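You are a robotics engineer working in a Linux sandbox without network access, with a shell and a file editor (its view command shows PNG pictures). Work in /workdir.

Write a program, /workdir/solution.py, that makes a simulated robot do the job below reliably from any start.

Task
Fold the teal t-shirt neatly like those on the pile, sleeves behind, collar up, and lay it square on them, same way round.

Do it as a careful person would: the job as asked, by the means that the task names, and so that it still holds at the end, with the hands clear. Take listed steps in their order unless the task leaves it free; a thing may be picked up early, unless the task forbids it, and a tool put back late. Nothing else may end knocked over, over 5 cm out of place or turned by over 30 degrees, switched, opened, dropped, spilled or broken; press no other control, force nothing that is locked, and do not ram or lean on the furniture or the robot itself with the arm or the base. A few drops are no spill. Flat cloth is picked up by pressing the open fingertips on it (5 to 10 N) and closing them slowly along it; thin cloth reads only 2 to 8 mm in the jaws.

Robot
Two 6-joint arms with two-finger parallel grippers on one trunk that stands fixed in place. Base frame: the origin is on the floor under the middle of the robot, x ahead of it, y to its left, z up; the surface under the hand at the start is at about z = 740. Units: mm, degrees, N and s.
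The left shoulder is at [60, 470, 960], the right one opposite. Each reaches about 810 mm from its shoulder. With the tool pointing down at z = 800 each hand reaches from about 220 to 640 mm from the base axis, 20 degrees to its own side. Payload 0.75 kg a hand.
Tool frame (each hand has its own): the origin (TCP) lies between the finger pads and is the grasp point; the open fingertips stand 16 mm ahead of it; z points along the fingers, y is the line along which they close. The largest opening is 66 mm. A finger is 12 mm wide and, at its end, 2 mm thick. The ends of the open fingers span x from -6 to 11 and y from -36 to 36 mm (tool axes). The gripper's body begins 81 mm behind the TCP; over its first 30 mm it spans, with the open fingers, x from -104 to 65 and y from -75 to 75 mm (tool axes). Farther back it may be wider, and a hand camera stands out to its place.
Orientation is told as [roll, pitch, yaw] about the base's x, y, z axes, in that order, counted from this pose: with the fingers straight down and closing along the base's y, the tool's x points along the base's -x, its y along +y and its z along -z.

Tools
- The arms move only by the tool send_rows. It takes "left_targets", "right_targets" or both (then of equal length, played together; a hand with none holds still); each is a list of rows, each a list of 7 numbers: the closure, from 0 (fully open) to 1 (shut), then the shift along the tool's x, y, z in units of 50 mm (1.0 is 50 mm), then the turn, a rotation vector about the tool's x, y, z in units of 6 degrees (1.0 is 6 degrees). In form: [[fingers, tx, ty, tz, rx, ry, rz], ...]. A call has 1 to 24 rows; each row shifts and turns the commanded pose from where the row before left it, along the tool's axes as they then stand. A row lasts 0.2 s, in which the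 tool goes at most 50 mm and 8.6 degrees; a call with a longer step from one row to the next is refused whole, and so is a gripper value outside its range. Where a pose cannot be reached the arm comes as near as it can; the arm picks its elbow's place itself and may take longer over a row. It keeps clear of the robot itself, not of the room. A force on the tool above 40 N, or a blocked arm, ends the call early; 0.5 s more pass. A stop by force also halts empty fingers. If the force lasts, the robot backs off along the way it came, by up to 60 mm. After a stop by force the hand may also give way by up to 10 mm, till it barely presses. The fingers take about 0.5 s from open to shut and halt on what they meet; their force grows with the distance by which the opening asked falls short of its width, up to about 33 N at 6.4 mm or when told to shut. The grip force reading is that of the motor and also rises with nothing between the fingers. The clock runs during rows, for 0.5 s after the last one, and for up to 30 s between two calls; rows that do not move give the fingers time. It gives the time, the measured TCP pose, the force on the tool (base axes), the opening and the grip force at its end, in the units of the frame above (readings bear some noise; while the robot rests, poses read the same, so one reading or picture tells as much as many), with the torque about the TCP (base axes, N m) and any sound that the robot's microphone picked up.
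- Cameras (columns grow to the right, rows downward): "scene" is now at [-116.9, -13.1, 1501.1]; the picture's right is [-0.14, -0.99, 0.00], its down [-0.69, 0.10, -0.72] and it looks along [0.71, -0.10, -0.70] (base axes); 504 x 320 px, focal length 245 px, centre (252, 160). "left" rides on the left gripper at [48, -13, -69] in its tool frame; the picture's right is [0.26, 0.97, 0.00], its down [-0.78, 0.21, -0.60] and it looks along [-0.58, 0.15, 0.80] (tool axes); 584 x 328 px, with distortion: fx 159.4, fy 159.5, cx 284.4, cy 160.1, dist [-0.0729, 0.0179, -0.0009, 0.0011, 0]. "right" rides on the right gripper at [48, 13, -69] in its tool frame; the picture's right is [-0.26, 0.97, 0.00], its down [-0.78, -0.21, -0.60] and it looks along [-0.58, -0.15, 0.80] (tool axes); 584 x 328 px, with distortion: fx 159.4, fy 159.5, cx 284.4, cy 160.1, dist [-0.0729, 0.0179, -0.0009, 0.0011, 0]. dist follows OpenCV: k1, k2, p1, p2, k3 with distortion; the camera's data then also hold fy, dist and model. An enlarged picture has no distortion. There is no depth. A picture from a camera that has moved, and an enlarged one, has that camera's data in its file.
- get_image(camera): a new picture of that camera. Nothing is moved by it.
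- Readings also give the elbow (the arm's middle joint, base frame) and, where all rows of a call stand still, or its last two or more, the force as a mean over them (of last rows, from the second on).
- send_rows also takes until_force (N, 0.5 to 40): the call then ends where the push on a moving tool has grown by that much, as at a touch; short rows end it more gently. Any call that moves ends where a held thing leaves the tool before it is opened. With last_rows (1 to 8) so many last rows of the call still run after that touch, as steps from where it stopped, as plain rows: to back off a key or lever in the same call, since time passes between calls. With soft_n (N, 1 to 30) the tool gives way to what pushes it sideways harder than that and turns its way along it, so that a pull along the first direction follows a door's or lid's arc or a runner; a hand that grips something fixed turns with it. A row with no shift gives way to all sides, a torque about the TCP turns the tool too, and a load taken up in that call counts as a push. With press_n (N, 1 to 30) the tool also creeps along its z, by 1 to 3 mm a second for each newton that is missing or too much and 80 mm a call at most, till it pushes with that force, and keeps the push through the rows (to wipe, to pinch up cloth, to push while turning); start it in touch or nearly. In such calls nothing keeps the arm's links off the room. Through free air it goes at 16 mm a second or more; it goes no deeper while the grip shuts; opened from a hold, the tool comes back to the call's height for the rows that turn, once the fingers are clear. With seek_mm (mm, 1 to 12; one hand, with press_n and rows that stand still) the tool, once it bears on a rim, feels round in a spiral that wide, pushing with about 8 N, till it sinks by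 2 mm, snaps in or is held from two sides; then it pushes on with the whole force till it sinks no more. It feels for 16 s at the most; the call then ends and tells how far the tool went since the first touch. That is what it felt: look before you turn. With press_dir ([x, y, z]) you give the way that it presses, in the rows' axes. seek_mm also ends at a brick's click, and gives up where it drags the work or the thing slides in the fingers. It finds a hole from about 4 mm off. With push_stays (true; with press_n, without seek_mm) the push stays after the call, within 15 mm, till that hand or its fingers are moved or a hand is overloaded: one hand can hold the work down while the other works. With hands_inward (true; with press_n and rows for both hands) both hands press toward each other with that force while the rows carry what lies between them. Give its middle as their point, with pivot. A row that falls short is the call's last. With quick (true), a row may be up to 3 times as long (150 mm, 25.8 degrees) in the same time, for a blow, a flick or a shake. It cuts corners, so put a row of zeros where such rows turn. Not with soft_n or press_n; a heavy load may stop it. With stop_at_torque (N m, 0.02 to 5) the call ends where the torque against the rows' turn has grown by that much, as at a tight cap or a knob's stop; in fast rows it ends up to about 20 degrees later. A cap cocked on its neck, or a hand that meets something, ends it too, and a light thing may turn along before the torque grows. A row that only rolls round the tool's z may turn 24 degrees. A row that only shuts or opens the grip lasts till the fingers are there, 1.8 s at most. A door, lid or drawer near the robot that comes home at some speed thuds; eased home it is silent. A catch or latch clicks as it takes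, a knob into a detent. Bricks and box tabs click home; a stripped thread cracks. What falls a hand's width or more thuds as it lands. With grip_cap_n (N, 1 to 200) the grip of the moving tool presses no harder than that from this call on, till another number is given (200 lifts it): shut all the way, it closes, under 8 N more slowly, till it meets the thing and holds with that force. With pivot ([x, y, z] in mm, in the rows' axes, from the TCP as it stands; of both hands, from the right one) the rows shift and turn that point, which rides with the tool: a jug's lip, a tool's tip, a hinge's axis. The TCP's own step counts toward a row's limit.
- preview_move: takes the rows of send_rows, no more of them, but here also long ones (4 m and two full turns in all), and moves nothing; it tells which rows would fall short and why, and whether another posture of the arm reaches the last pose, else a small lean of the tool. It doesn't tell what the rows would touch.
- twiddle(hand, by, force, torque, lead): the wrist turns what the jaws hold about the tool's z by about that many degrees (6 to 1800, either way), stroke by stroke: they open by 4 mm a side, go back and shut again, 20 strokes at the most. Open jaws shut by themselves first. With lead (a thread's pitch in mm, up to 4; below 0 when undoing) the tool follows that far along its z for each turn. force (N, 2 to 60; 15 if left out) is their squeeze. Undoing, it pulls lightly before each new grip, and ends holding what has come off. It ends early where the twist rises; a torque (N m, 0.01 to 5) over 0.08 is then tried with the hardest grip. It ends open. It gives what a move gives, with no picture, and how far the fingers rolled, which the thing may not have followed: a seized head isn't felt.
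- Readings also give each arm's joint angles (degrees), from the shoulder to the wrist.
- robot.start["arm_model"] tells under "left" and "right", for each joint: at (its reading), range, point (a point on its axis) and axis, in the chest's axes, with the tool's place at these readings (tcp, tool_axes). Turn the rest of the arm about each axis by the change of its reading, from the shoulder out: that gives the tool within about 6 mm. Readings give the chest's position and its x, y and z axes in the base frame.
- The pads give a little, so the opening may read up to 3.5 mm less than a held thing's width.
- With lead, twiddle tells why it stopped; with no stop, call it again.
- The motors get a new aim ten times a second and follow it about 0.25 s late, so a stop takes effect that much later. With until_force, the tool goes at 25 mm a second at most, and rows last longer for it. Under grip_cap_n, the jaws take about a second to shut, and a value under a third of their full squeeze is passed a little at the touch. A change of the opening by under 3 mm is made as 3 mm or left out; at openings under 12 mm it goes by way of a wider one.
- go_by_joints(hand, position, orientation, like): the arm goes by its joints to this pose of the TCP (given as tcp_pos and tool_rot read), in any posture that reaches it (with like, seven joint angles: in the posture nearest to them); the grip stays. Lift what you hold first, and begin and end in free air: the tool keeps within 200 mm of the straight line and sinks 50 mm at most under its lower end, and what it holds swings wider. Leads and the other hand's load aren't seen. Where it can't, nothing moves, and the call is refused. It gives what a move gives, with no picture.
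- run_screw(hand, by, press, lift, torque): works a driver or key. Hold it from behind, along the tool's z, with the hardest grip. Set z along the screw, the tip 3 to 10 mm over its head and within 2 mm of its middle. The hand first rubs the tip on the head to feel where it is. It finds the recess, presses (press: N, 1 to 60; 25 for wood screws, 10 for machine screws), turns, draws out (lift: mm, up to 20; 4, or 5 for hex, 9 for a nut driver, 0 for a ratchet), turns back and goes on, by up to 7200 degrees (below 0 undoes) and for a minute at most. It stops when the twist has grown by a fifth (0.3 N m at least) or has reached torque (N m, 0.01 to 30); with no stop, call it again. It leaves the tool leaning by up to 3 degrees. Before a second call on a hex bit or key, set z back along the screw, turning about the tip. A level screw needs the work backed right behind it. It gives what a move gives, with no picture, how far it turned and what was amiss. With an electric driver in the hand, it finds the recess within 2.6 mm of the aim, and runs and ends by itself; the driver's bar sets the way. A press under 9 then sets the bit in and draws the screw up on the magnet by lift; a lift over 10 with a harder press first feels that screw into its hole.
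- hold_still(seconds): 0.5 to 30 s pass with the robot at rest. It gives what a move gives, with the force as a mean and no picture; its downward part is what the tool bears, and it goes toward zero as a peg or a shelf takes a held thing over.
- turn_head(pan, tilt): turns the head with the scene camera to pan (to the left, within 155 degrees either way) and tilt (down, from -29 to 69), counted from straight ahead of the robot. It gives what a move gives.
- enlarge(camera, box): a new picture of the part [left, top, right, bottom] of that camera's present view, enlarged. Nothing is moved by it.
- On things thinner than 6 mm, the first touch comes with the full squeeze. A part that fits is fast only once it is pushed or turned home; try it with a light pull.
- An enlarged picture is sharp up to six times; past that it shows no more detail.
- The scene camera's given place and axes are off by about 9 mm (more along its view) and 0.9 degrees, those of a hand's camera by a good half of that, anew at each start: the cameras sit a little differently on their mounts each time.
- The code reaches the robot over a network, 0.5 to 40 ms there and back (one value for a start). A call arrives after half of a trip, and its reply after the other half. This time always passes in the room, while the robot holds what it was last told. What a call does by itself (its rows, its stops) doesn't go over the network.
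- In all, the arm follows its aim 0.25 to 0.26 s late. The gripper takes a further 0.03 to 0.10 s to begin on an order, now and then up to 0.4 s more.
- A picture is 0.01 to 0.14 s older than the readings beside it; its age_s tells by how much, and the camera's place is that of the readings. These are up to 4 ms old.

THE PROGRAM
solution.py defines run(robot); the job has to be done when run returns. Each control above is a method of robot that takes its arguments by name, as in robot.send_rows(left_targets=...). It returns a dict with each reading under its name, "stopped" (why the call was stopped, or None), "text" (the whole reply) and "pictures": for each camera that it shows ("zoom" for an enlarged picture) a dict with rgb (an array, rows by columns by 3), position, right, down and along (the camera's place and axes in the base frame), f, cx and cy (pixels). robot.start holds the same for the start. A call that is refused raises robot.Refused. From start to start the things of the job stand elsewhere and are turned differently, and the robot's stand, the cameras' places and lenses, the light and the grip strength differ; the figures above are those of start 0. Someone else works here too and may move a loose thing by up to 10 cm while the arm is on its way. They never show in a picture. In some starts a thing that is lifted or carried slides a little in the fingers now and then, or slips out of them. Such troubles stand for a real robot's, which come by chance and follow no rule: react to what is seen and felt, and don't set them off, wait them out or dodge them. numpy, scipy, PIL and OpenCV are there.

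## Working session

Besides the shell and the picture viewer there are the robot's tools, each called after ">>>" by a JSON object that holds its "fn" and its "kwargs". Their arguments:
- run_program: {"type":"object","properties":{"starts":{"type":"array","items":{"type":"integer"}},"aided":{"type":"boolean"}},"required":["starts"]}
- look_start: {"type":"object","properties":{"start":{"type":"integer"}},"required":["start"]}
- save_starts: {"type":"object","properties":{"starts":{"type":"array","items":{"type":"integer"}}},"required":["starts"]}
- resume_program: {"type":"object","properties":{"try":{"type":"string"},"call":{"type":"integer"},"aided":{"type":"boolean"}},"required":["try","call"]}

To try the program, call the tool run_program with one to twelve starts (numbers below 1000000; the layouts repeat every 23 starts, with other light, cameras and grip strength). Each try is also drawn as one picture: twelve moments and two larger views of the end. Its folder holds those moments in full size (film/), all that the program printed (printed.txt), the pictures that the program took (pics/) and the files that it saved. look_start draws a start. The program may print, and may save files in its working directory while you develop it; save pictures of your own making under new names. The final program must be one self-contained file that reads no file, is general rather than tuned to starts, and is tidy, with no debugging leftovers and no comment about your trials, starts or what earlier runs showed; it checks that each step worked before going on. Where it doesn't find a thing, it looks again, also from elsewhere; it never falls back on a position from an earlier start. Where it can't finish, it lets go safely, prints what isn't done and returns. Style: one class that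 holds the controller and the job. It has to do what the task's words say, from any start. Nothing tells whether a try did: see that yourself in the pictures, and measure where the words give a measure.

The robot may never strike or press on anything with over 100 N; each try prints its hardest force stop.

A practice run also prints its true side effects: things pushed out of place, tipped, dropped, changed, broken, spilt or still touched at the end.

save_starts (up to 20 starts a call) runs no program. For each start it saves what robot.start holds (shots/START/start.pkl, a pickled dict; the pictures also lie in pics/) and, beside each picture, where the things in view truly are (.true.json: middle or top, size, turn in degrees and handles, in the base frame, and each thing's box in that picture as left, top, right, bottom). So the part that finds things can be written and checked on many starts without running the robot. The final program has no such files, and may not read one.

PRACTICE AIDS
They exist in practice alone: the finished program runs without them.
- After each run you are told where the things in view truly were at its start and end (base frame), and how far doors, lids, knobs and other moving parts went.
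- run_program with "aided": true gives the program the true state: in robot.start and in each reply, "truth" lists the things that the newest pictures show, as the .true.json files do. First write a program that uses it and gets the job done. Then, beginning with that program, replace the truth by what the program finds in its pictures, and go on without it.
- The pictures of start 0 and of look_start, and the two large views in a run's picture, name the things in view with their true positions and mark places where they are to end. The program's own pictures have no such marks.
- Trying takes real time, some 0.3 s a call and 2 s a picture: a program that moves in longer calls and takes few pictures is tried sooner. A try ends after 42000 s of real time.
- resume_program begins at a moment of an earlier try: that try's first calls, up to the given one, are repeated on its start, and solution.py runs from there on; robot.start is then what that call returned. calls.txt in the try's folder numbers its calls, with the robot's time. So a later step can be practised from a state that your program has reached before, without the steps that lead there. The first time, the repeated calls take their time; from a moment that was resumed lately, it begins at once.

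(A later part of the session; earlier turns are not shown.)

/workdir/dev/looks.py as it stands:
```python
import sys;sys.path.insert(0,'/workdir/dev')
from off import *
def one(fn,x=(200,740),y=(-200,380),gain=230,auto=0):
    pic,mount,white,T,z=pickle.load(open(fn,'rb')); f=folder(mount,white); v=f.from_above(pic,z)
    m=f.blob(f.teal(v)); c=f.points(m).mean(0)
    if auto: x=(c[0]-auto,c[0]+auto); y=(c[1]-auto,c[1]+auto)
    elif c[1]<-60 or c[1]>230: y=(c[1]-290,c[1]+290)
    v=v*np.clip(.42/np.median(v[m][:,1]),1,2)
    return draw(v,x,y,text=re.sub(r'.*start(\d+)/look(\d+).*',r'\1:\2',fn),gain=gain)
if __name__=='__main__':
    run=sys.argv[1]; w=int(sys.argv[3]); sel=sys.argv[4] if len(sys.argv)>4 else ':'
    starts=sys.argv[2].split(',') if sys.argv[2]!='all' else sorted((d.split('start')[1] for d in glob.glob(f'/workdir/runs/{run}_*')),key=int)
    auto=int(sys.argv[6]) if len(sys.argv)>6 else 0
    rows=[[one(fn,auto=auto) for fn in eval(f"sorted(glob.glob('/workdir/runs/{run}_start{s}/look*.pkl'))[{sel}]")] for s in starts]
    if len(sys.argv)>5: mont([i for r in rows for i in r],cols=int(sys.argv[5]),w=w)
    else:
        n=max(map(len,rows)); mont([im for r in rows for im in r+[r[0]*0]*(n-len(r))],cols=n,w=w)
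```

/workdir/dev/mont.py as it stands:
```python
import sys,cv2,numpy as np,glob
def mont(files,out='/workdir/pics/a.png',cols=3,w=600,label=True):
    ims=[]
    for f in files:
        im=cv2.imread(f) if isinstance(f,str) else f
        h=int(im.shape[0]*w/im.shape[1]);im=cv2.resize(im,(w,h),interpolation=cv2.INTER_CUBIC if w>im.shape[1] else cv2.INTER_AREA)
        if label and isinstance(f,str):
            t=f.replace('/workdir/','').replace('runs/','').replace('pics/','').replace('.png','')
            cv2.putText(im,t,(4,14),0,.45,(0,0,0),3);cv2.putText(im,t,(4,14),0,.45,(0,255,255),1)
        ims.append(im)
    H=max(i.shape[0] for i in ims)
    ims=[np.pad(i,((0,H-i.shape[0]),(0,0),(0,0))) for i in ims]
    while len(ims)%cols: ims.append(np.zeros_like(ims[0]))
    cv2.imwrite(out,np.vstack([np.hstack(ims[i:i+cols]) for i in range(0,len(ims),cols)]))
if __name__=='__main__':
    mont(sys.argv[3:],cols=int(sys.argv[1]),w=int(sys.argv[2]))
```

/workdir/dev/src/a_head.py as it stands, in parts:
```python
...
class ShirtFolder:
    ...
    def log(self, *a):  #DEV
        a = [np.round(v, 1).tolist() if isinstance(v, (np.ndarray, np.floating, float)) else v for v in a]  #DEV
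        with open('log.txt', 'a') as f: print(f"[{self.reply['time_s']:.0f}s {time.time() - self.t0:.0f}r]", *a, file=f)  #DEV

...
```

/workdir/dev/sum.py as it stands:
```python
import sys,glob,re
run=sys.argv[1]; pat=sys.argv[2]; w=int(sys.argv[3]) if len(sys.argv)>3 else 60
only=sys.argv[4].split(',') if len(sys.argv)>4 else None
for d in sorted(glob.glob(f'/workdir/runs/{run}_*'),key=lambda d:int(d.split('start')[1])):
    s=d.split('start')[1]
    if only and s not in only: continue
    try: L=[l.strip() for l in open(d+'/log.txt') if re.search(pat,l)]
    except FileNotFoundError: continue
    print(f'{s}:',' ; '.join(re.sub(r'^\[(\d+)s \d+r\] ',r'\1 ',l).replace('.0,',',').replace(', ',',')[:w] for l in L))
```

View /workdir/pics/a.png

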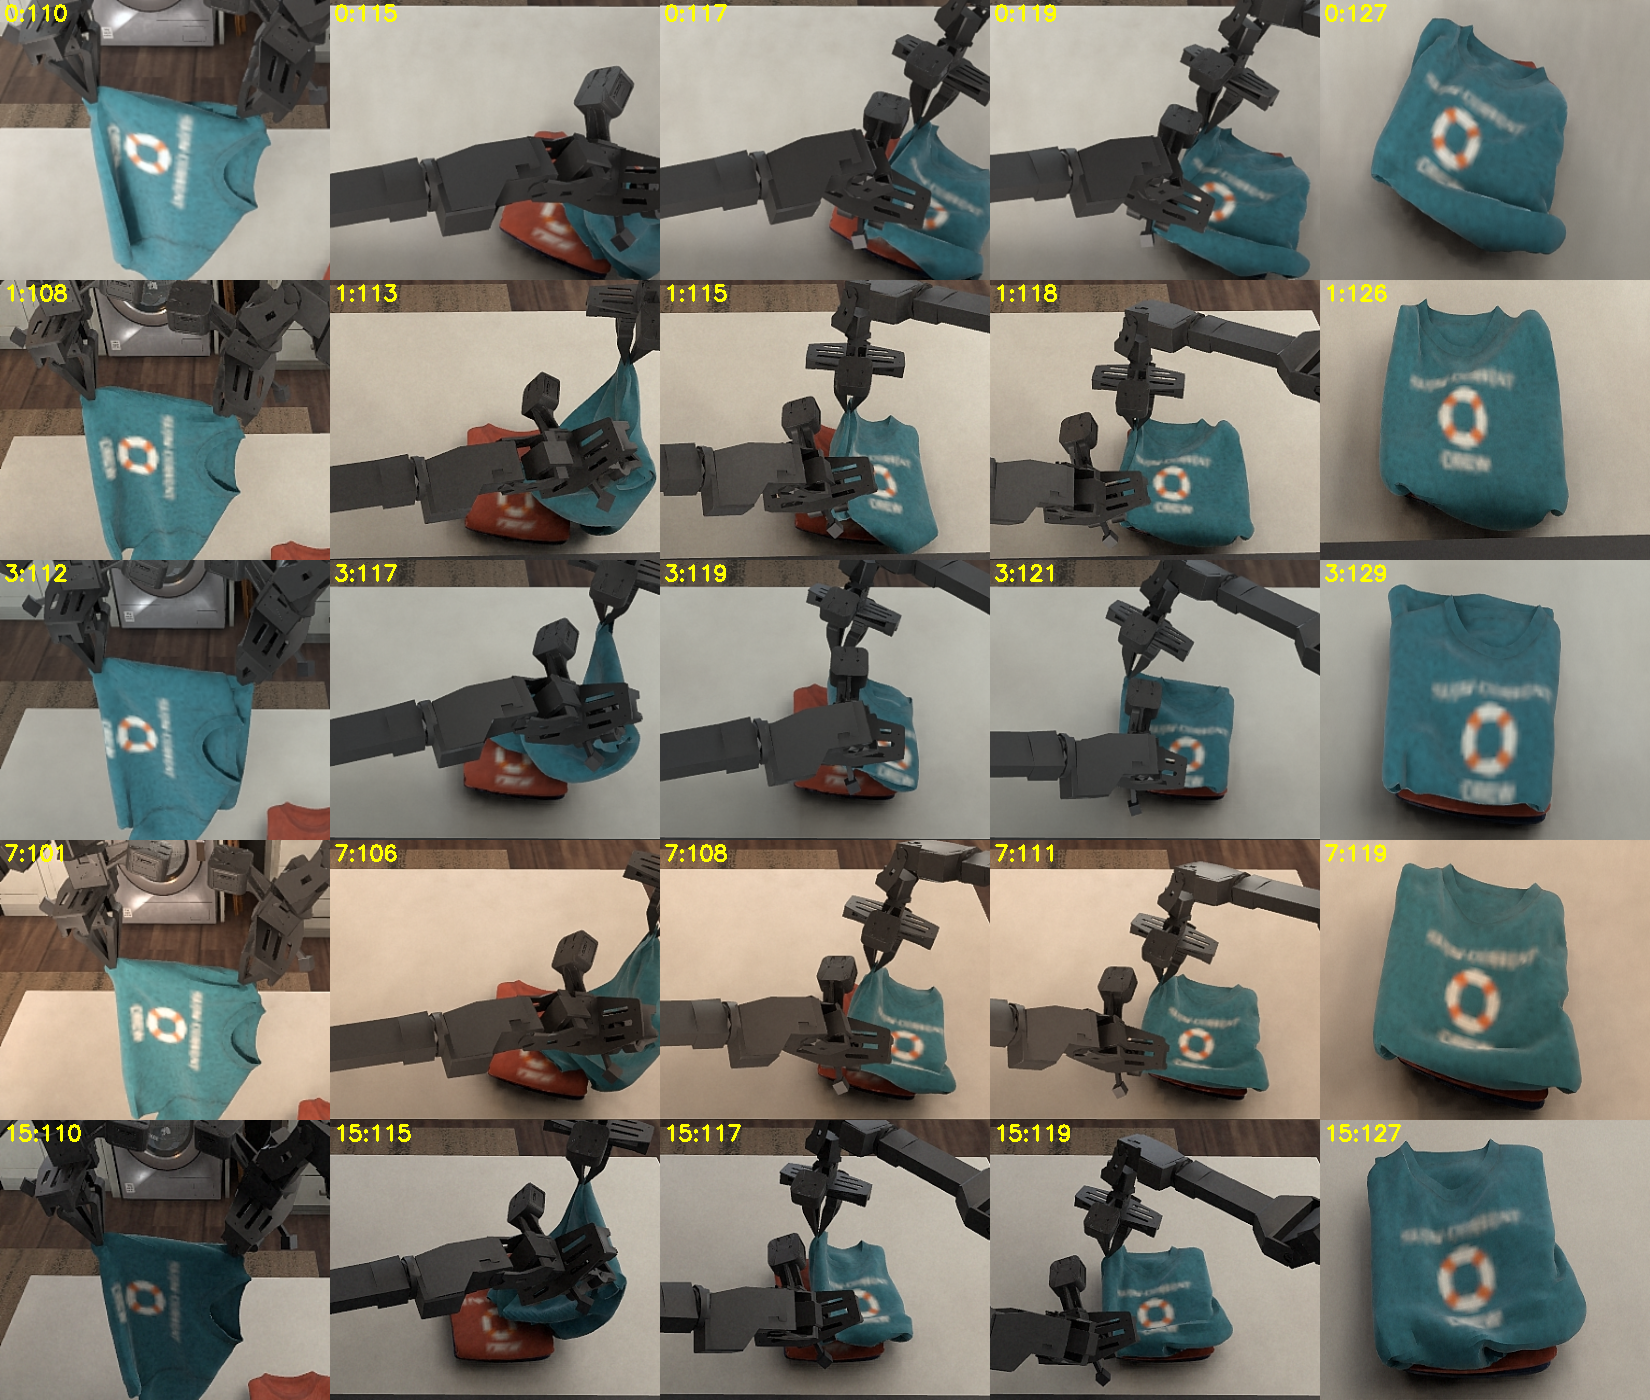

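```bash
cd /workdir; for s in 0 1 3 7 13 15 16; do echo "== $s $(grep -o 'variant.*' runs/025_start$s/log.txt)"; awk '/\] reach/{f=1} f' runs/025_start$s/log.txt | grep -E "pinch|carried|pressed" | head -5 | sed -E 's/ F \[[^]]*\]//g; s/^\[[^]]*\] //; s/, /,/g' | cut -c1-150; grep -m1 -E "packet" runs/025_start$s/log.txt | cut -c1-100; done
```

```text
== 0 variant (-8, 0)
pinch [520.8,218.8] [524.3,57.8] [[-88.8,0.0],[77.0,42.0]]
pressed | l [521,220,744] err [-2,3,2] w 46.0 g 0 | r [528,60,745] err [1,-2,2] w 46.2 g 1
pinched | l [524,218,743] err [0,2,3] w 7.8 g 7 | r [524,64,745] err [-3,3,3] w 4.2 g 26
carried | l [420,174,1120] err [2,0,-5] w 7.1 g 6 | r [425,7,1098] err [3,2,-27] w 4.0 g 26
carried | l [319,-109,1121] err [4,2,-11] w 6.7 g 5 | r [466,-180,1137] err [0,6,-17] w 3.8 g 25
[151s 1774r] packet [345.8, -212.0] 152.6 [230.4, 226.2] fill 0.8 None None
== 1 variant (0, 28)
pinch [527.8,200.5] [523.0,42.6] [[-91.7,0.0],[82.9,40.0]]
pressed | l [529,202,743] err [0,0,2] w 45.6 g 0 | r [527,48,754] err [1,1,2] w 46.2 g 0
pinched | l [530,202,743] err [1,-1,3] w 7.4 g 4 | r [527,49,754] err [1,1,3] w 4.3 g 31
carried | l [417,172,1117] err [-5,-2,-8] w 3.4 g 28 | r [413,9,1101] err [-5,4,-24] w 4.3 g 31
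carried | l [261,-101,1123] err [5,4,-12] w 3.1 g 27 | r [422,-119,1131] err [-2,4,-21] w 4.0 g 31
[154s 1834r] packet [327.1, -174.0] 173.3 [247.6, 220.8] fill 0.9 None None
== 3 variant (-8, 0)
pinch [551.8,226.1] [553.1,49.1] [[-89.6,0.0],[67.0,42.0]]
pressed | l [551,225,745] err [0,0,2] w 46.5 g 0 | r [553,50,746] err [-1,-2,2] w 45.9 g 0
pinched | l [552,225,745] err [1,-1,3] w 6.2 g 22 | r [554,51,745] err [0,0,2] w 3.1 g 33
carried | l [417,183,1120] err [-1,-1,-5] w 5.9 g 22 | r [418,-2,1103] err [-4,2,-22] w 3.1 g 33
carried | l [300,-71,1125] err [5,3,-7] w 5.6 g 20 | r [481,-88,1127] err [-2,0,-22] w 2.8 g 33
[156s 1850r] packet [382.6, -138.5] 173.0 [220.2, 202.3] fill 0.9 None None
== 7 variant (0, 28)
pinch [530.9,216.2] [529.5,55.2] [[-90.5,0.0],[75.7,42.0]]
pressed | l [530,217,744] err [0,0,2] w 45.6 g 0 | r [531,58,744] err [1,2,2] w 46.2 g 0
pinched | l [532,216,743] err [2,-1,3] w 6.2 g 4 | r [530,61,745] err [0,5,4] w 6.5 g 6
carried | l [417,177,1119] err [-3,-1,-6] w 3.4 g 27 | r [420,6,1097] err [0,4,-28] w 5.6 g 4
carried | l [275,-106,1125] err [1,1,-8] w 3.1 g 27 | r [444,-145,1138] err [0,4,-17] w 4.0 g 27
[141s 1811r] packet [348.6, -189.5] 76.1 [220.2, 220.1] fill 0.9 None None
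== 13 variant (0, 0)
pinch [541.6,220.0] [540.8,54.0] [[-90.3,0.0],[70.0,42.0]]
pressed | l [542,221,744] err [-1,4,2] w 46.2 g 1 | r [544,57,747] err [0,3,2] w 46.0 g 1
pinched | l [543,220,744] err [0,3,3] w 6.9 g 14 | r [540,61,748] err [-3,6,3] w 5.3 g 18
carried | l [419,177,1117] err [-1,-1,-8] w 6.9 g 14 | r [421,6,1095] err [1,4,-30] w 5.3 g 18
carried | l [308,-142,1122] err [7,3,-13] w 6.4 g 13 | r [424,-263,1142] err [-1,8,-15] w 5.1 g 18
[149s 1801r] packet [318.9, -253.5] 135.3 [233.3, 206.5] fill 0.8 None {'centre': [371.0, -310.0, 75
== 15 variant (0, 28)
pinch [541.7,226.8] [545.2,56.9] [[-88.8,3.0],[64.9,41.0]]
pressed | l [542,228,744] err [0,0,2] w 45.5 g 0 | r [548,60,752] err [1,1,2] w 46.1 g 0
pinched | l [543,227,744] err [1,-1,3] w 5.2 g 16 | r [544,64,752] err [-4,5,3] w 4.1 g 6
carried | l [413,180,1117] err [-4,-1,-8] w 4.3 g 33 | r [422,3,1100] err [-1,5,-25] w 3.8 g 6
carried | l [280,-70,1125] err [5,7,-10] w 4.1 g 34 | r [456,-60,1128] err [-1,5,-25] w 3.5 g 5
[160s 1821r] packet [368.5, -135.5] 1.6 [226.6, 224.2] fill 0.9 None None
== 16 variant (0, 0)
pinch [546.3,230.5] [543.9,54.5] [[-90.8,0.0],[69.7,42.0]]
pressed | l [546,231,744] err [0,0,2] w 45.9 g 0 | r [548,58,756] err [1,1,2] w 46.1 g 0
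pinched | l [547,231,744] err [2,0,3] w 5.3 g 29 | r [545,62,754] err [-2,5,1] w 0.0 g 17
```

```bash
cd /workdir; python3 dev/sum.py 025 "\] pinch |STOP  |\] pinched" 400 2,6,14 | sed -E 's/ F \[[^]]*\]//g; s/err \[[^]]*\]//g; s/out of reach,approached as far as the arm can//g' | cut -c1-900; python3 dev/sum.py 025 "\] pinch " 90 9,10; python3 dev/looks.py 025 2,6,9,10,14 230 ':7'
```

```text
2: 18 pinch [294,217.0] [352,38.0] [[-47.2,24.0],[60.1,24.0]] ; 26 pinched | l [295,216,745]  w 2.9 g 33 | r [351,41,744]  w 3.4 g 33 ; 28 STOP  ["left hand : row 2 (row 2: the arm can't take that pose from this posture; short by 38.0 mm and 0.0 degre"] ; 29 STOP  ["left hand : row 1 (row 1: the arm can't take that pose from this posture; short by 49.0 mm and 5.0 degre"] ; 36 pinch [301,221.0] [382,16.0] [[-45.9,9.0],[56.5,9.0]] ; 43 pinched | l [296,216,742]  w 3.6 g 33 | r [378,20,741]  w 3.4 g 33 ; 68 pinch [509,337.0] [539,56.0] [[0,0.0],[25.4,42.0]] ; 73 STOP  ['right hand : row 2 (row 2: joint 2 at its end (1 is at the shoulder); short by 10.0 mm and 0.0 degrees)'] ; 75 pinched | l [509,333,742]  w 7.3 g 3 | r [540,62,747]  w 2.9 g 34 ; 95 pinch [315,253.0] [323,-98.0] [[-0,0.0],[0,0.0]] ; 102 pinched | l [316,250,743]  w 6.0 g 5 | r [323,-97,743]  w 4.2 g 13 ; 122 pinch [599,230.0
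6: 19 pinch [274,194.0] [316,11.0] [[-52.2,24.0],[62,24.0]] ; 26 pinched | l [276,194,744]  w 2.7 g 29 | r [315,13,743]  w 3.1 g 29 ; 27 STOP  ["left hand : row 1 (row 1: the arm can't take that pose from this posture; short by 6.0 mm and 0.0 degree"] ; 28 STOP  ["left hand : row 1 (row 1: the arm can't take that pose from this posture; short by 41.0 mm and 2.0 degre"] ; 36 pinch [278,194.0] [345,-1.0] [[-51.7,18.0],[58.7,18.0]] ; 43 pinched | l [276,195,742]  w 2.3 g 29 | r [344,-6,741]  w 3.1 g 29 ; 67 pinch [499,228.0] [531,-51.0] [[-0,0.0],[0,18.0]] ; 74 pinched | l [498,222,742]  w 3.5 g 15 | r [531,-47,744]  w 8.2 g 3 ; 93 pinch [333,272.0] [321,-115.0] [[0,0.0],[0,0.0]] ; 100 pinched | l [329,270,743]  w 7.0 g 2 | r [321,-113,741]  w 5.9 g 4 ; 119 pinch [591,180.0] [602,-96.0] [[-0,6.0],[0,26.0]] ; 126 pinched | l [595,171,743]  w 4.3 g 6 | r [604,-85,746]  w 3.1 g 29 ; 145 pinch 
14: 19 pinch [320,215.0] [342,30.0] [[-44.4,30.0],[60.6,30.0]] ; 27 pinched | l [320,220,737]  w 2.8 g 25 | r [355,18,752]  w 0.0 g 22 ; 35 pinch [326,213.0] [344,31.0] [[-44,30.0],[60.5,30.0]] ; 42 pinched | l [327,220,737]  w 3.1 g 28 | r [357,20,752]  w 1.1 g 28 ; 50 pinch [330,216.0] [359,26.0] [[-43.3,27.0],[58.9,27.0]] ; 58 pinched | l [331,221,737]  w 3.6 g 28 | r [355,34,752]  w 2.5 g 28 ; 59 STOP  ["left hand : row 3 (row 3: the arm can't take that pose from this posture; short by 46.0 mm and 0.0 degre"] ; 60 STOP  ["left hand : row 1 (row 1: the arm can't take that pose from this posture; short by 48.0 mm and 2.0 degre"] ; 68 pinch [331,222.0] [385,6.0] [[-42.5,15.0],[55.7,15.0]] ; 75 pinched | l [332,221,738]  w 3.9 g 11 | r [383,11,748]  w 2.8 g 27 ; 100 pinch [500,311.0] [487,39.0] [[0,0.0],[0,42.0]] ; 105 STOP  ['right hand : row 2 (row 2: joint 2 at its end (1 is at the sh
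9: 19 pinch [411,225.0] [487,60.0] [[-34.9,24.0],[51.1,28.0]] ; 54 pinch [293,-33.0] [293,-33.0] None ; 54 pinch [579,52.0] [373,-38.0] [[-38.8,22.0],[54.1,6.0]] ; 84 pinch [359,242.0] [346,-35.0] [[0,0.0],[0,0.0]] ; 112 pinch [616,201.0] [579,-113.0] [[0,10.0],[0,16.0]] ; 137 pinch [316,152.0] [356,-116.0] [[-0,0.0],[0,0.0]]
10: 19 pinch [512,272.0] [554,88.0] None ; 19 pinch [512,272.0] [554,88.0] None ; 19 pinch [638,268.0] [553,88.0] None ; 19 pinch [512,272.0] [554,88.0] None ; 19 pinch [638,268.0] [554,88.0] None ; 19 pinch [512,272.0] [553,88.0] None
```

View /workdir/pics/a.png

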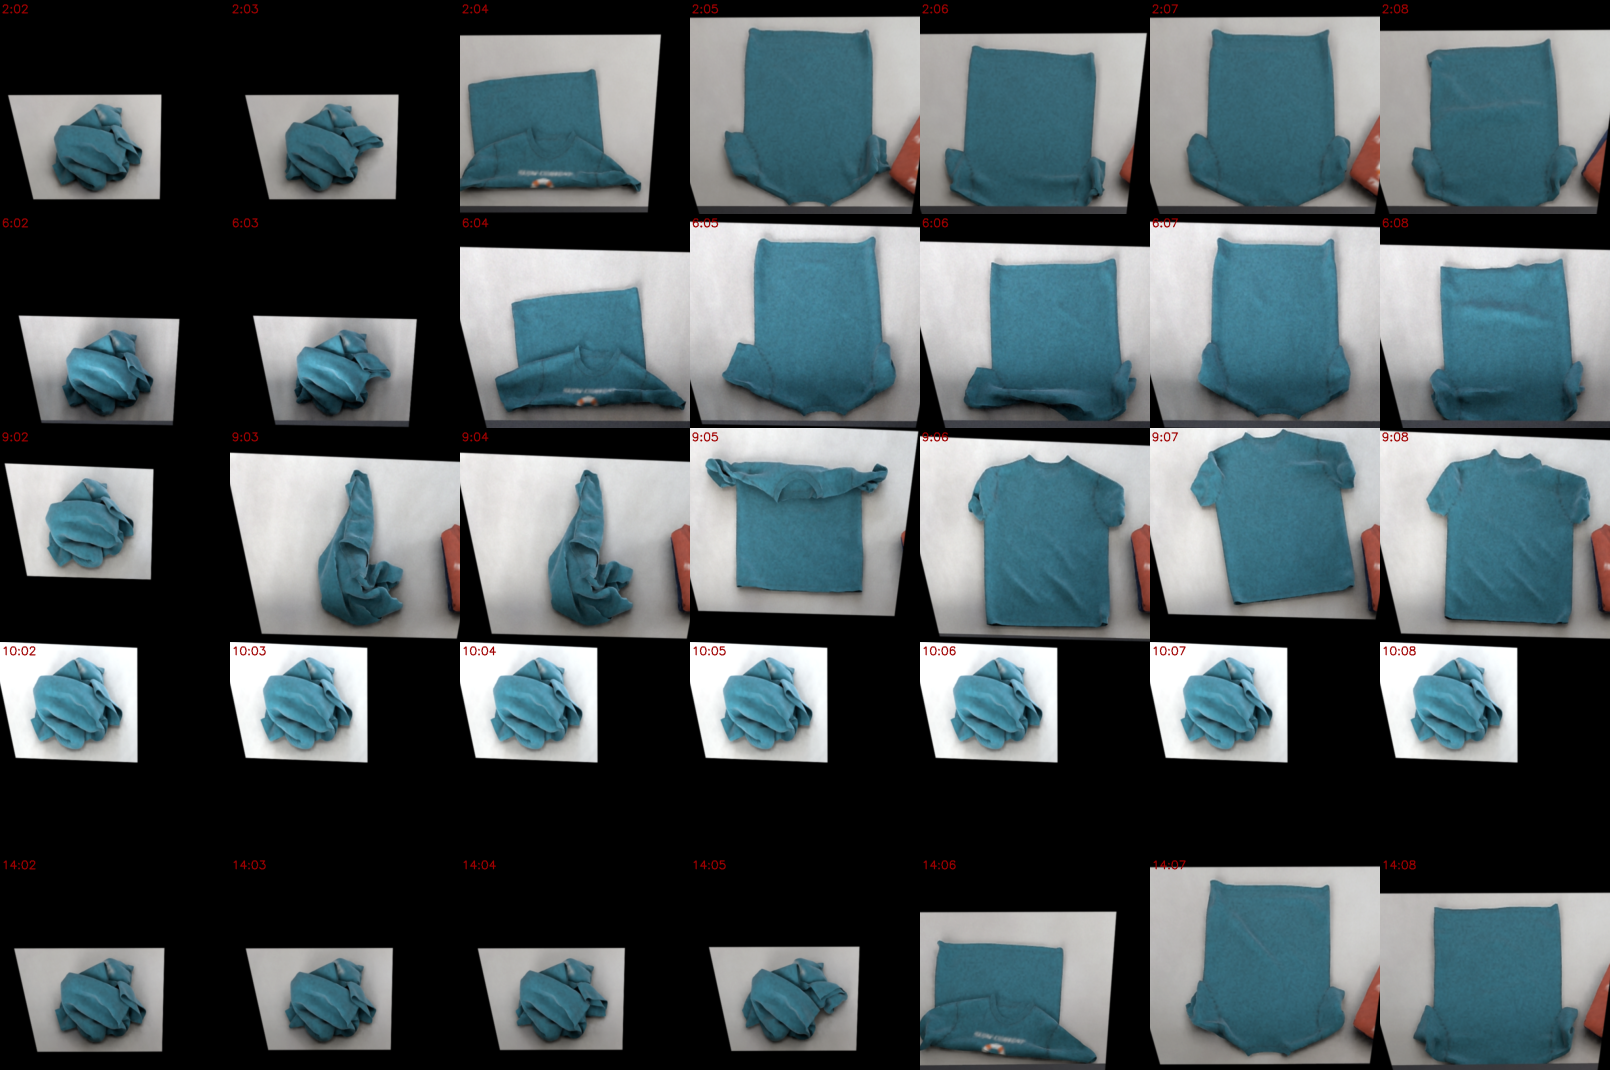

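```bash
cd /workdir; ls runs/025_start0/pics | grep -c true; for s in 0 13 1 3 15 16; do echo "== $s"; grep -E "\] (pile|push|pushed|packet|offset|back|STOP stopped.*(block|force on the tool (rose|was)))" runs/025_start$s/log.txt | sed -E "s/\| l [^|]*//; s/'corners.*'top_z': [0-9.]*//g; s/ None//g; s/, /,/g; s/^\[([0-9]+)s [^]]*\]/\1/" | cut -c1-140; done | head -90; grep -E "carried|taut|STOP" runs/025_start9/log.txt | head -12 | sed -E 's/err \[[^]]*\]//g; s/, /,/g' | cut -c1-170
```

```text
0
== 0
19 pile [333.2,-355.1] 1.5 [218.3,176.0] {'centre': [342.0,-359.0,771.0],'yaw': -90.0} {'centre': [353.0,-367.0,750.0],'yaw': -92.0}
108 pile [333.2,-355.1] 1.5 [218.4,175.9] {'centre': [342.0,-359.0,771.0],'yaw': -90.0} {'centre': [353.0,-367.0,750.0],'yaw': -92.0}
108 push [295.5,-434.1] [295.5,-261.4] 90.0 66.7
116 pushed | r [288,-273,748] err [-5,-6,-1] F [-2,-2,1] w 65.9 g 0
122 pile [372.3,-206.9] -26.6 [218.7,178.4]
151 packet [345.8,-212.0] 152.6 [230.4,226.2] fill 0.8
151 offset [372.3,-206.9] -26.6 [21.2,16.8] 0.9
151 packet [345.7,-212.0] 152.5 [230.4,226.2] fill 0.8
151 push [364.8,-116.6] [282.6,-270.0] 245.4 274.4
159 pushed | r [278,-262,749] err [-4,2,0] F [1,4,-2] w 65.5 g 0
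164 packet [339.2,-357.7] 107.5 [234.3,226.5] fill 0.8 {'centre': [368.0,-346.0,771.0],'yaw': -70.0} {'centre': [377.0,-341.0,750.0],'yaw': 
164 push [428.1,-452.1] [424.1,-392.2] 110.4 120.4
171 pushed | r [422,-401,740] err [-5,-3,-7] F [1,0,-2] w 65.5 g 0
175 packet [333.2,-336.1] 122.2 [239.5,227.0] fill 0.8 {'centre': [356.0,-322.0,771.0],'yaw': -55.0} {'centre': [363.0,-322.0,750.0],'yaw': 
175 push [394.4,-258.5] [350.3,-278.8] 215.1 223.1
182 pushed | r [358,-275,784] err [4,-1,-2] F [3,3,-1] w 65.5 g 0
186 packet [311.6,-344.8] 130.4 [229.9,206.6] fill 0.8 {'centre': [349.0,-327.0,771.0],'yaw': -54.0} {'centre': [357.0,-327.0,750.0],'yaw': 
186 back False
== 13
18 pile [443.0,-353.5] -23.2 [221.5,177.4] {'centre': [450.0,-357.0,771.0],'yaw': -115.0} {'centre': [455.0,-363.0,750.0],'yaw': -117.0}
106 pile [443.0,-353.5] -23.2 [221.5,177.4] {'centre': [450.0,-357.0,771.0],'yaw': -115.0} {'centre': [455.0,-363.0,750.0],'yaw': -117.0}
106 push [517.7,-424.4] [382.4,-363.0] 155.3 135.1
113 pushed | r [394,-376,762] err [7,-9,1] F [6,-3,10] w 65.5 g 0
118 pile [327.0,-256.7] -45.4 [220.2,181.8] {'centre': [371.0,-310.0,750.0],'yaw': -135.0}
149 packet [318.9,-253.5] 135.3 [233.3,206.5] fill 0.8 {'centre': [371.0,-310.0,750.0],'yaw': -135.0}
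149 offset [327.0,-256.7] -45.4 [8.1,3.4] -0.7
149 packet [318.8,-253.3] 135.3 [232.8,206.5] fill 0.8 {'centre': [371.0,-310.0,750.0],'yaw': -135.0}
149 push [347.9,-166.5] [322.6,-217.1] 225.6 230.6
156 pushed | r [326,-215,744] err [-1,-3,-4] F [6,4,-2] w 66.0 g 0
160 packet [293.2,-315.4] 140.6 [232.3,206.1] fill 0.6 {'centre': [309.0,-324.0,771.0],'yaw': -131.0} {'centre': [355.0,-358.0,750.0],'yaw':
160 back False
== 1
19 pile [320.5,-272.8] -12.9 [221.9,179.5]
109 pile [320.6,-272.8] -12.9 [221.7,179.5]
109 push [302.9,-349.8] [324.2,-257.2] 77.1 77.1
116 pushed | r [318,-269,747] err [-5,-6,-4] F [-2,-2,1] w 66.0 g 0
122 pile [342.9,-174.7] -6.3 [220.8,179.6]
154 packet [327.1,-174.0] 173.3 [247.6,220.8] fill 0.9
154 offset [342.9,-174.7] -6.3 [15.8,1.1] 0.4
154 packet [326.2,-173.9] 174.1 [246.9,221.6] fill 0.9
154 push [375.3,-98.6] [363.0,-190.7] 263.7 256.9
162 pushed | r [361,-186,742] err [-4,-1,-7] F [2,3,0] w 66.0 g 0
167 packet [312.3,-286.3] 170.3 [243.2,225.1] fill 0.9
167 back True
== 3
19 pile [402.1,-270.5] 21.0 [223.0,177.6]
111 pile [401.8,-270.4] 20.8 [222.5,177.8]
111 push [392.3,-357.4] [339.9,-222.0] 109.3 89.8
120 pushed | r [334,-236,743] err [-6,-8,-6] F [-2,-1,0] w 66.1 g 0
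126 pile [389.1,-140.7] -4.3 [223.1,178.4]
156 packet [382.6,-138.5] 173.0 [220.2,202.3] fill 0.9
156 offset [389.1,-140.7] -4.3 [6.7,-1.4] 2.7
156 packet [382.6,-138.5] 173.0 [220.2,202.3] fill 0.9
156 push [347.9,-60.0] [326.8,-202.9] 267.7 291.7
165 pushed | r [318,-197,745] err [-6,0,-6] F [2,3,-3] w 65.8 g 0
170 packet [402.3,-258.1] 28.6 [218.7,206.6] fill 0.9
170 back True
== 15
19 pile [419.9,-289.3] 31.3 [222.0,181.2]
113 pile [420.0,-289.6] 31.5 [222.6,180.9]
113 push [426.8,-376.9] [337.0,-216.7] 120.0 95.2
122 pushed | r [336,-230,749] err [-1,-7,-2] F [1,0,-1] w 66.1 g 0
128 pile [376.3,-130.7] 3.6 [222.3,179.9]
160 packet [368.5,-135.5] 1.6 [226.6,224.2] fill 0.9
160 offset [376.3,-130.7] 3.6 [7.9,4.6] 2.0
160 packet [367.8,-135.4] 1.7 [226.3,224.2] fill 0.9
160 push [330.2,-55.5] [336.6,-234.3] 275.4 302.5
168 pushed | r [327,-228,743] err [-6,2,-4] F [1,3,-2] w 66.1 g 0
174 packet [420.3,-285.3] 130.7 [243.0,227.6] fill 0.9
174 back True
== 16
19 pile [386.8,-332.4] 28.9 [221.7,180.7] {'centre': [383.0,-327.0,771.0],'yaw': -63.0} {'centre': [396.0,-332.0,750.0],'yaw': -65.0}
108 pile [386.8,-332.5] 28.9 [221.8,180.4] {'centre': [383.0,-327.0,771.0],'yaw': -63.0} {'centre': [396.0,-332.0,750.0],'yaw': -65.0}
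108 push [383.7,-422.9] [297.9,-234.5] 117.1 85.6
118 pushed | r [293,-248,751] err [-5,-8,0] F [-2,-1,0] w 65.9 g 0
124 pile [360.2,-151.9] -9.5 [221.9,180.5]
[30s 221r] carried | l [380,155,1179]  F [-2,2,-3] w 2.9 g 4 | r [378,-31,1167]  F [-1,-2,-3] w 1.8 g 27
[37s 403r] STOP stopped in row 12 (right hand): the force on the tool changed by as much as was asked; the commanded pose now  []
[37s 403r] carried | l [379,299,1172]  F [-2,0,-2] w 2.6 g 4 | r [377,-176,1181]  F [0,1,1] w 1.8 g 26
[37s 403r] taut 237.8
[39s 460r] STOP stopped in row 3 (left hand): the held thing left the tool; the commanded pose is now the measured one []
[39s 460r] carried | l [382,330,1173]  F [1,0,1] w 0.0 g 22 | r [377,-206,1172]  F [1,1,0] w 1.8 g 27
[39s 460r] taut 268.0
[46s 678r] STOP  ['right hand out of reach,approached as far as the arm can: row 5 (row 5: joint 2 at its end (1 is at the shoulder); short by 4.0 mm and 3.0 degrees)']
[66s 977r] carried | l [384,174,1166]  F [4,-2,3] w 3.8 g 22 | r [379,-51,1164]  F [4,5,4] w 3.6 g 28
[70s 1055r] STOP stopped in row 8 (left hand): the force on the tool changed by as much as was asked; the commanded pose now li []
[70s 1055r] carried | l [376,255,1168]  F [-3,0,-3] w 3.8 g 22 | r [372,-137,1172]  F [0,0,-3] w 3.6 g 27
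[70s 1055r] taut 195.8
```

```bash
cd /workdir; python3 - <<'P'
import sys,glob;sys.path.insert(0,'dev')
from off import *
ims=[]
for s,n in {0:110,13:108,15:110,7:101,1:108,3:112}.items():
    im=cv2.imread(f'runs/025_start{s}/pics/{n:03d}_zoom.png'); h,w=im.shape[:2]
    im=im[int(h*.12):int(h*.95),int(w*.08):int(w*.62)].astype(float); im=np.clip((im/255)**.75*290,0,255).astype(np.uint8)
    im=cv2.resize(im,(440,520),interpolation=cv2.INTER_CUBIC); cv2.putText(im,f'{s}:{n}',(4,20),0,.7,(0,255,255),2); ims.append(im)
mont(ims,cols=3,w=440)
P
for s in 0 13 15 7 1 3; do grep -E "\] look" runs/025_start$s/log.txt | sed -n 5p | grep -o "'own_corners.*" | sed 's/\.0//g'; done
```

```text
'own_corners': [[599, 44, 742], [281, 68, 741], [267, 124, 741], [628, 114, 741]], 'lies_open': 0.52, 'neck': [421, 20, 742]}
'own_corners': [[583, 35, 742], [277, 58, 744], [248, 132, 741], [622, 130, 741]], 'lies_open': 0.52, 'neck': [436, 24, 742]}
'own_corners': [[590, 34, 743], [288, 44, 742], [269, 129, 741], [601, 118, 741]], 'lies_open': 0.51, 'neck': [432, 31, 749]}
'own_corners': [[592, 46, 741], [298, 81, 745], [270, 105, 741], [618, 115, 741]], 'lies_open': 0.51, 'neck': [422, 10, 742]}
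'own_corners': [[589, 44, 742], [319, 90, 741], [283, 101, 742], [596, 75, 741]], 'lies_open': 0.49, 'neck': [413, 8, 742]}
'own_corners': [[587, 23, 742], [267, 33, 742], [262, 145, 741], [609, 136, 741]], 'lies_open': 0.53, 'neck': [429, 35, 747]}
```

View /workdir/pics/a.png

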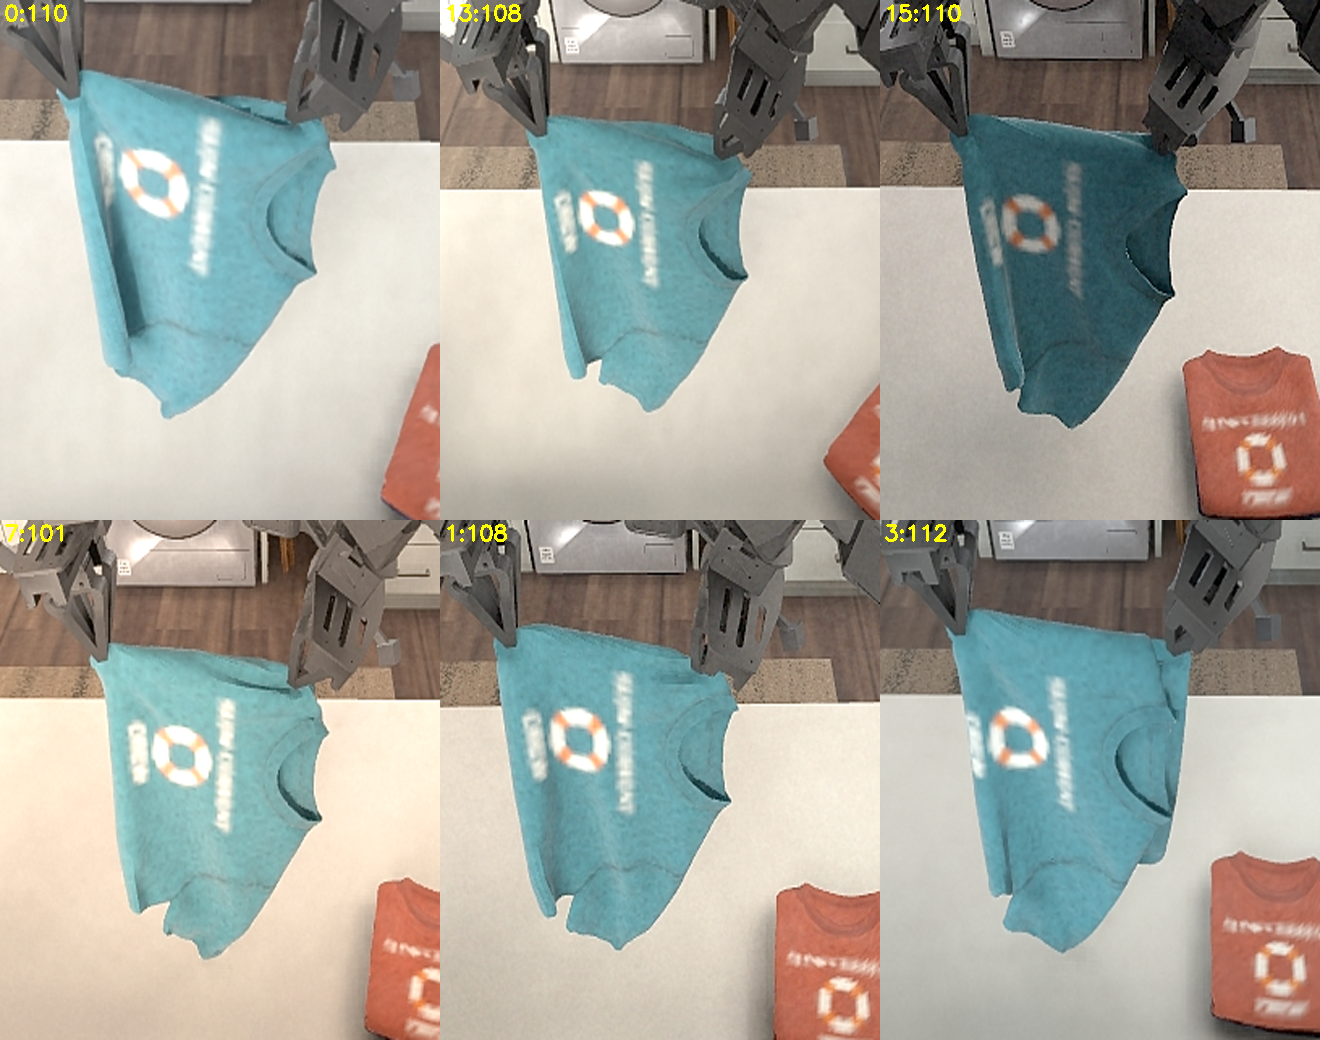

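```bash
cd /workdir; python3 - <<'P'
import glob,re,numpy as np
rows=[];taut=[]
for f in sorted(glob.glob('runs/019_*/log.txt')+glob.glob('runs/025_*/log.txt')):
    L=open(f).read().split('\n'); seq=[]
    for i,l in enumerate(L):
        if '] pinched' in l:
            a=re.findall(r'w ([\d.]+) g (\d+)',l)
            nx=[re.findall(r'w ([\d.]+) g (\d+)',m) for m in L[i+1:i+14] if '] carried' in m][:4]
            for k in (0,1):
                if nx: rows.append([float(a[k][0]),int(a[k][1]),float(nx[0][k][0]),int(nx[0][k][1]),float(nx[-1][k][0]),int(nx[-1][k][1])])
            seq.append('|')
        if '] taut' in l: seq.append(str(round(float(l.split()[-1]))))
    print(f[5:16],' '.join(seq)[:110])
R=np.array(rows)
for lo,hi in ((0,9),(9,20),(20,50)):
    m=(R[:,1]>=lo)&(R[:,1]<hi); print(lo,hi,m.sum(),'w0 %.1f w1 %.1f wlast %.1f'%tuple(R[m][:,[0,2,4]].mean(0)),'g1 %.0f glast %.0f'%tuple(R[m][:,[3,5]].mean(0)),'dropped>1.5:',((R[m][:,0]-R[m][:,4])>1.5).sum(),'lost',(R[m][:,4]<1.1).sum())
P
grep -n -i -m3 "grip" runs/025_start0/calls.txt | cut -c1-300; sed -n 104,107p runs/025_start0/calls.txt | cut -c1-300
```

```text
019_start0/ | 233 | 139 |
019_start1/ | 231 | 140 |
019_start10 | 229 | 147 |
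019_start13 | 228 | 139 | 145 | 138 |
019_start16 | 233 | 138 |
019_start17 | 98 | 233 | 97 | 144 | 118 |
019_start19 | 235 | 142 | 202 | |
019_start3/ | 231 | 146 | | 133 | |
019_start4/ | 234 | 144 |
019_start5/ | 245 | 145 |
019_start6/ | 227 | 140 |
019_start8/ | 238 | 145 |
025_start0/ | 234 235 | 139 136 | 150 154 |
025_start1/ | 234 234 | 142 139 | 138 142 |
025_start10 
025_start13 | 227 230 | 143 141 | 150 156 |
025_start14 | | | | 221 221 | 146 145 | 171 173
025_start15 | 239 237 | 146 144 | 154 157 |
025_start16 | 227 228 | 138 139 | 152 154 |
025_start2/ | | 220 223 | 146 144 | 180 180 | 136 134 | 165 163
025_start3/ | 230 232 | 141 140 | 148 155 157 |
025_start6/ | | 232 234 | 142 140 | 195 197 | 136 134 | 168 168
025_start7/ | 224 234 236 | 142 142 | 142 144 |
025_start9/ | 238 268 | 196 194 | 141 140 | 160 160 | 143 142
0 9 40 w0 5.7 w1 3.7 wlast 3.3 g1 20 glast 23 dropped>1.5: 25 lost 1
9 20 21 w0 4.2 w1 3.8 wlast 3.8 g1 19 glast 20 dropped>1.5: 0 lost 0
20 50 105 w0 2.9 w1 2.9 wlast 3.0 g1 29 glast 29 dropped>1.5: 0 lost 0
104 151.2 s go_by_joints
105 151.2 s get_image
106 151.2 s enlarge
107 151.2 s get_image
```

```bash
cd /workdir; for s in 13 0 3; do grep -A4 -E "\] push " runs/025_start$s/log.txt | grep -E "\] (push|near|pressed|pushed)" | sed -E "s/\| l [^|]*//; s/, /,/g" | cut -c1-110 | head -8; done; grep -h -A4 -E "\] push " runs/018_*/log.txt | grep -E "\] (push|pushed) " | sed -E "s/\| l [^|]*//; s/, /,/g" | cut -c1-100 | paste - - | awk '{h=$(6); if (h>135 && h<230) print}' | cut -c1-200 | head
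```

```text
[106s 1359r] push [517.7,-424.4] [382.4,-363.0] 155.3 135.1
[110s 1362r] near | r [556,-445,756] err [3,-7,12] F [1,-3,17] w 65.1 g 0
[111s 1364r] pressed | r [558,-447,754] err [2,-7,2] F [0,-1,8] w 66.0 g 1
[113s 1369r] pushed | r [394,-376,762] err [7,-9,1] F [6,-3,10] w 65.5 g 0
[149s 1802r] push [347.9,-166.5] [322.6,-217.1] 225.6 230.6
[153s 1815r] near | r [370,-146,741] err [-5,-9,-3] F [-6,-6,8] w 66.0 g 0
[154s 1816r] pressed | r [370,-146,741] err [-5,-8,2] F [-6,-6,7] w 66.0 g 0
[156s 1830r] pushed | r [326,-215,744] err [-1,-3,-4] F [6,4,-2] w 66.0 g 0
[108s 1366r] push [295.5,-434.1] [295.5,-261.4] 90.0 66.7
[113s 1370r] near | r [295,-469,743] err [-1,-2,-1] F [0,-1,0] w 65.9 g 0
[114s 1371r] pressed | r [296,-469,743] err [-1,-2,2] F [-3,-4,16] w 65.9 g 0
[116s 1375r] pushed | r [288,-273,748] err [-5,-6,-1] F [-2,-2,1] w 65.9 g 0
[151s 1775r] push [364.8,-116.6] [282.6,-270.0] 245.4 274.4
[156s 1796r] near | r [376,-88,743] err [-6,-5,-1] F [-8,-8,10] w 65.1 g 0
[157s 1808r] pressed | r [376,-88,743] err [-6,-5,2] F [-8,-9,10] w 65.1 g 0
[159s 1841r] pushed | r [278,-262,749] err [-4,2,0] F [1,4,-2] w 65.5 g 0
[111s 1484r] push [392.3,-357.4] [339.9,-222.0] 109.3 89.8
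[116s 1489r] near | r [404,-390,743] err [1,-2,-1] F [0,0,0] w 66.1 g 0
[118s 1490r] pressed | r [404,-390,742] err [1,-3,2] F [-2,-2,9] w 66.1 g 0
[120s 1494r] pushed | r [334,-236,743] err [-6,-8,-6] F [-2,-1,0] w 66.1 g 0
[156s 1851r] push [347.9,-60.0] [326.8,-202.9] 267.7 291.7
[161s 1869r] near | r [349,-28,743] err [-3,-8,-1] F [-8,-12,11] w 65.0 g 0
[162s 1870r] pressed | r [349,-27,744] err [-2,-7,2] F [-6,-12,7] w 65.5 g 0
[165s 1897r] pushed | r [318,-197,745] err [-6,0,-6] F [2,3,-3] w 65.8 g 0
[46s 94r] push [425.0,-299.8] [425.0,-299.8] 169.2 169.2	[53s 100r] pushed | r [431,-308,744] err [1,-7,-6] F [4,1,0] w 65.7 g 0
[48s 52r] push [532.8,-240.3] [532.8,-240.3] 192.8 192.8	[54s 58r] pushed | r [538,-244,744] err [-1,-5,-6] F [8,3,1] w 65.7 g 0
[33s 42r] push [547.6,-147.1] [513.8,-156.2] 195.1 195.1	[41s 50r] pushed | r [516,-161,747] err [-4,-6,-6] F [-4,-4,1] w 66.0 g 0
```

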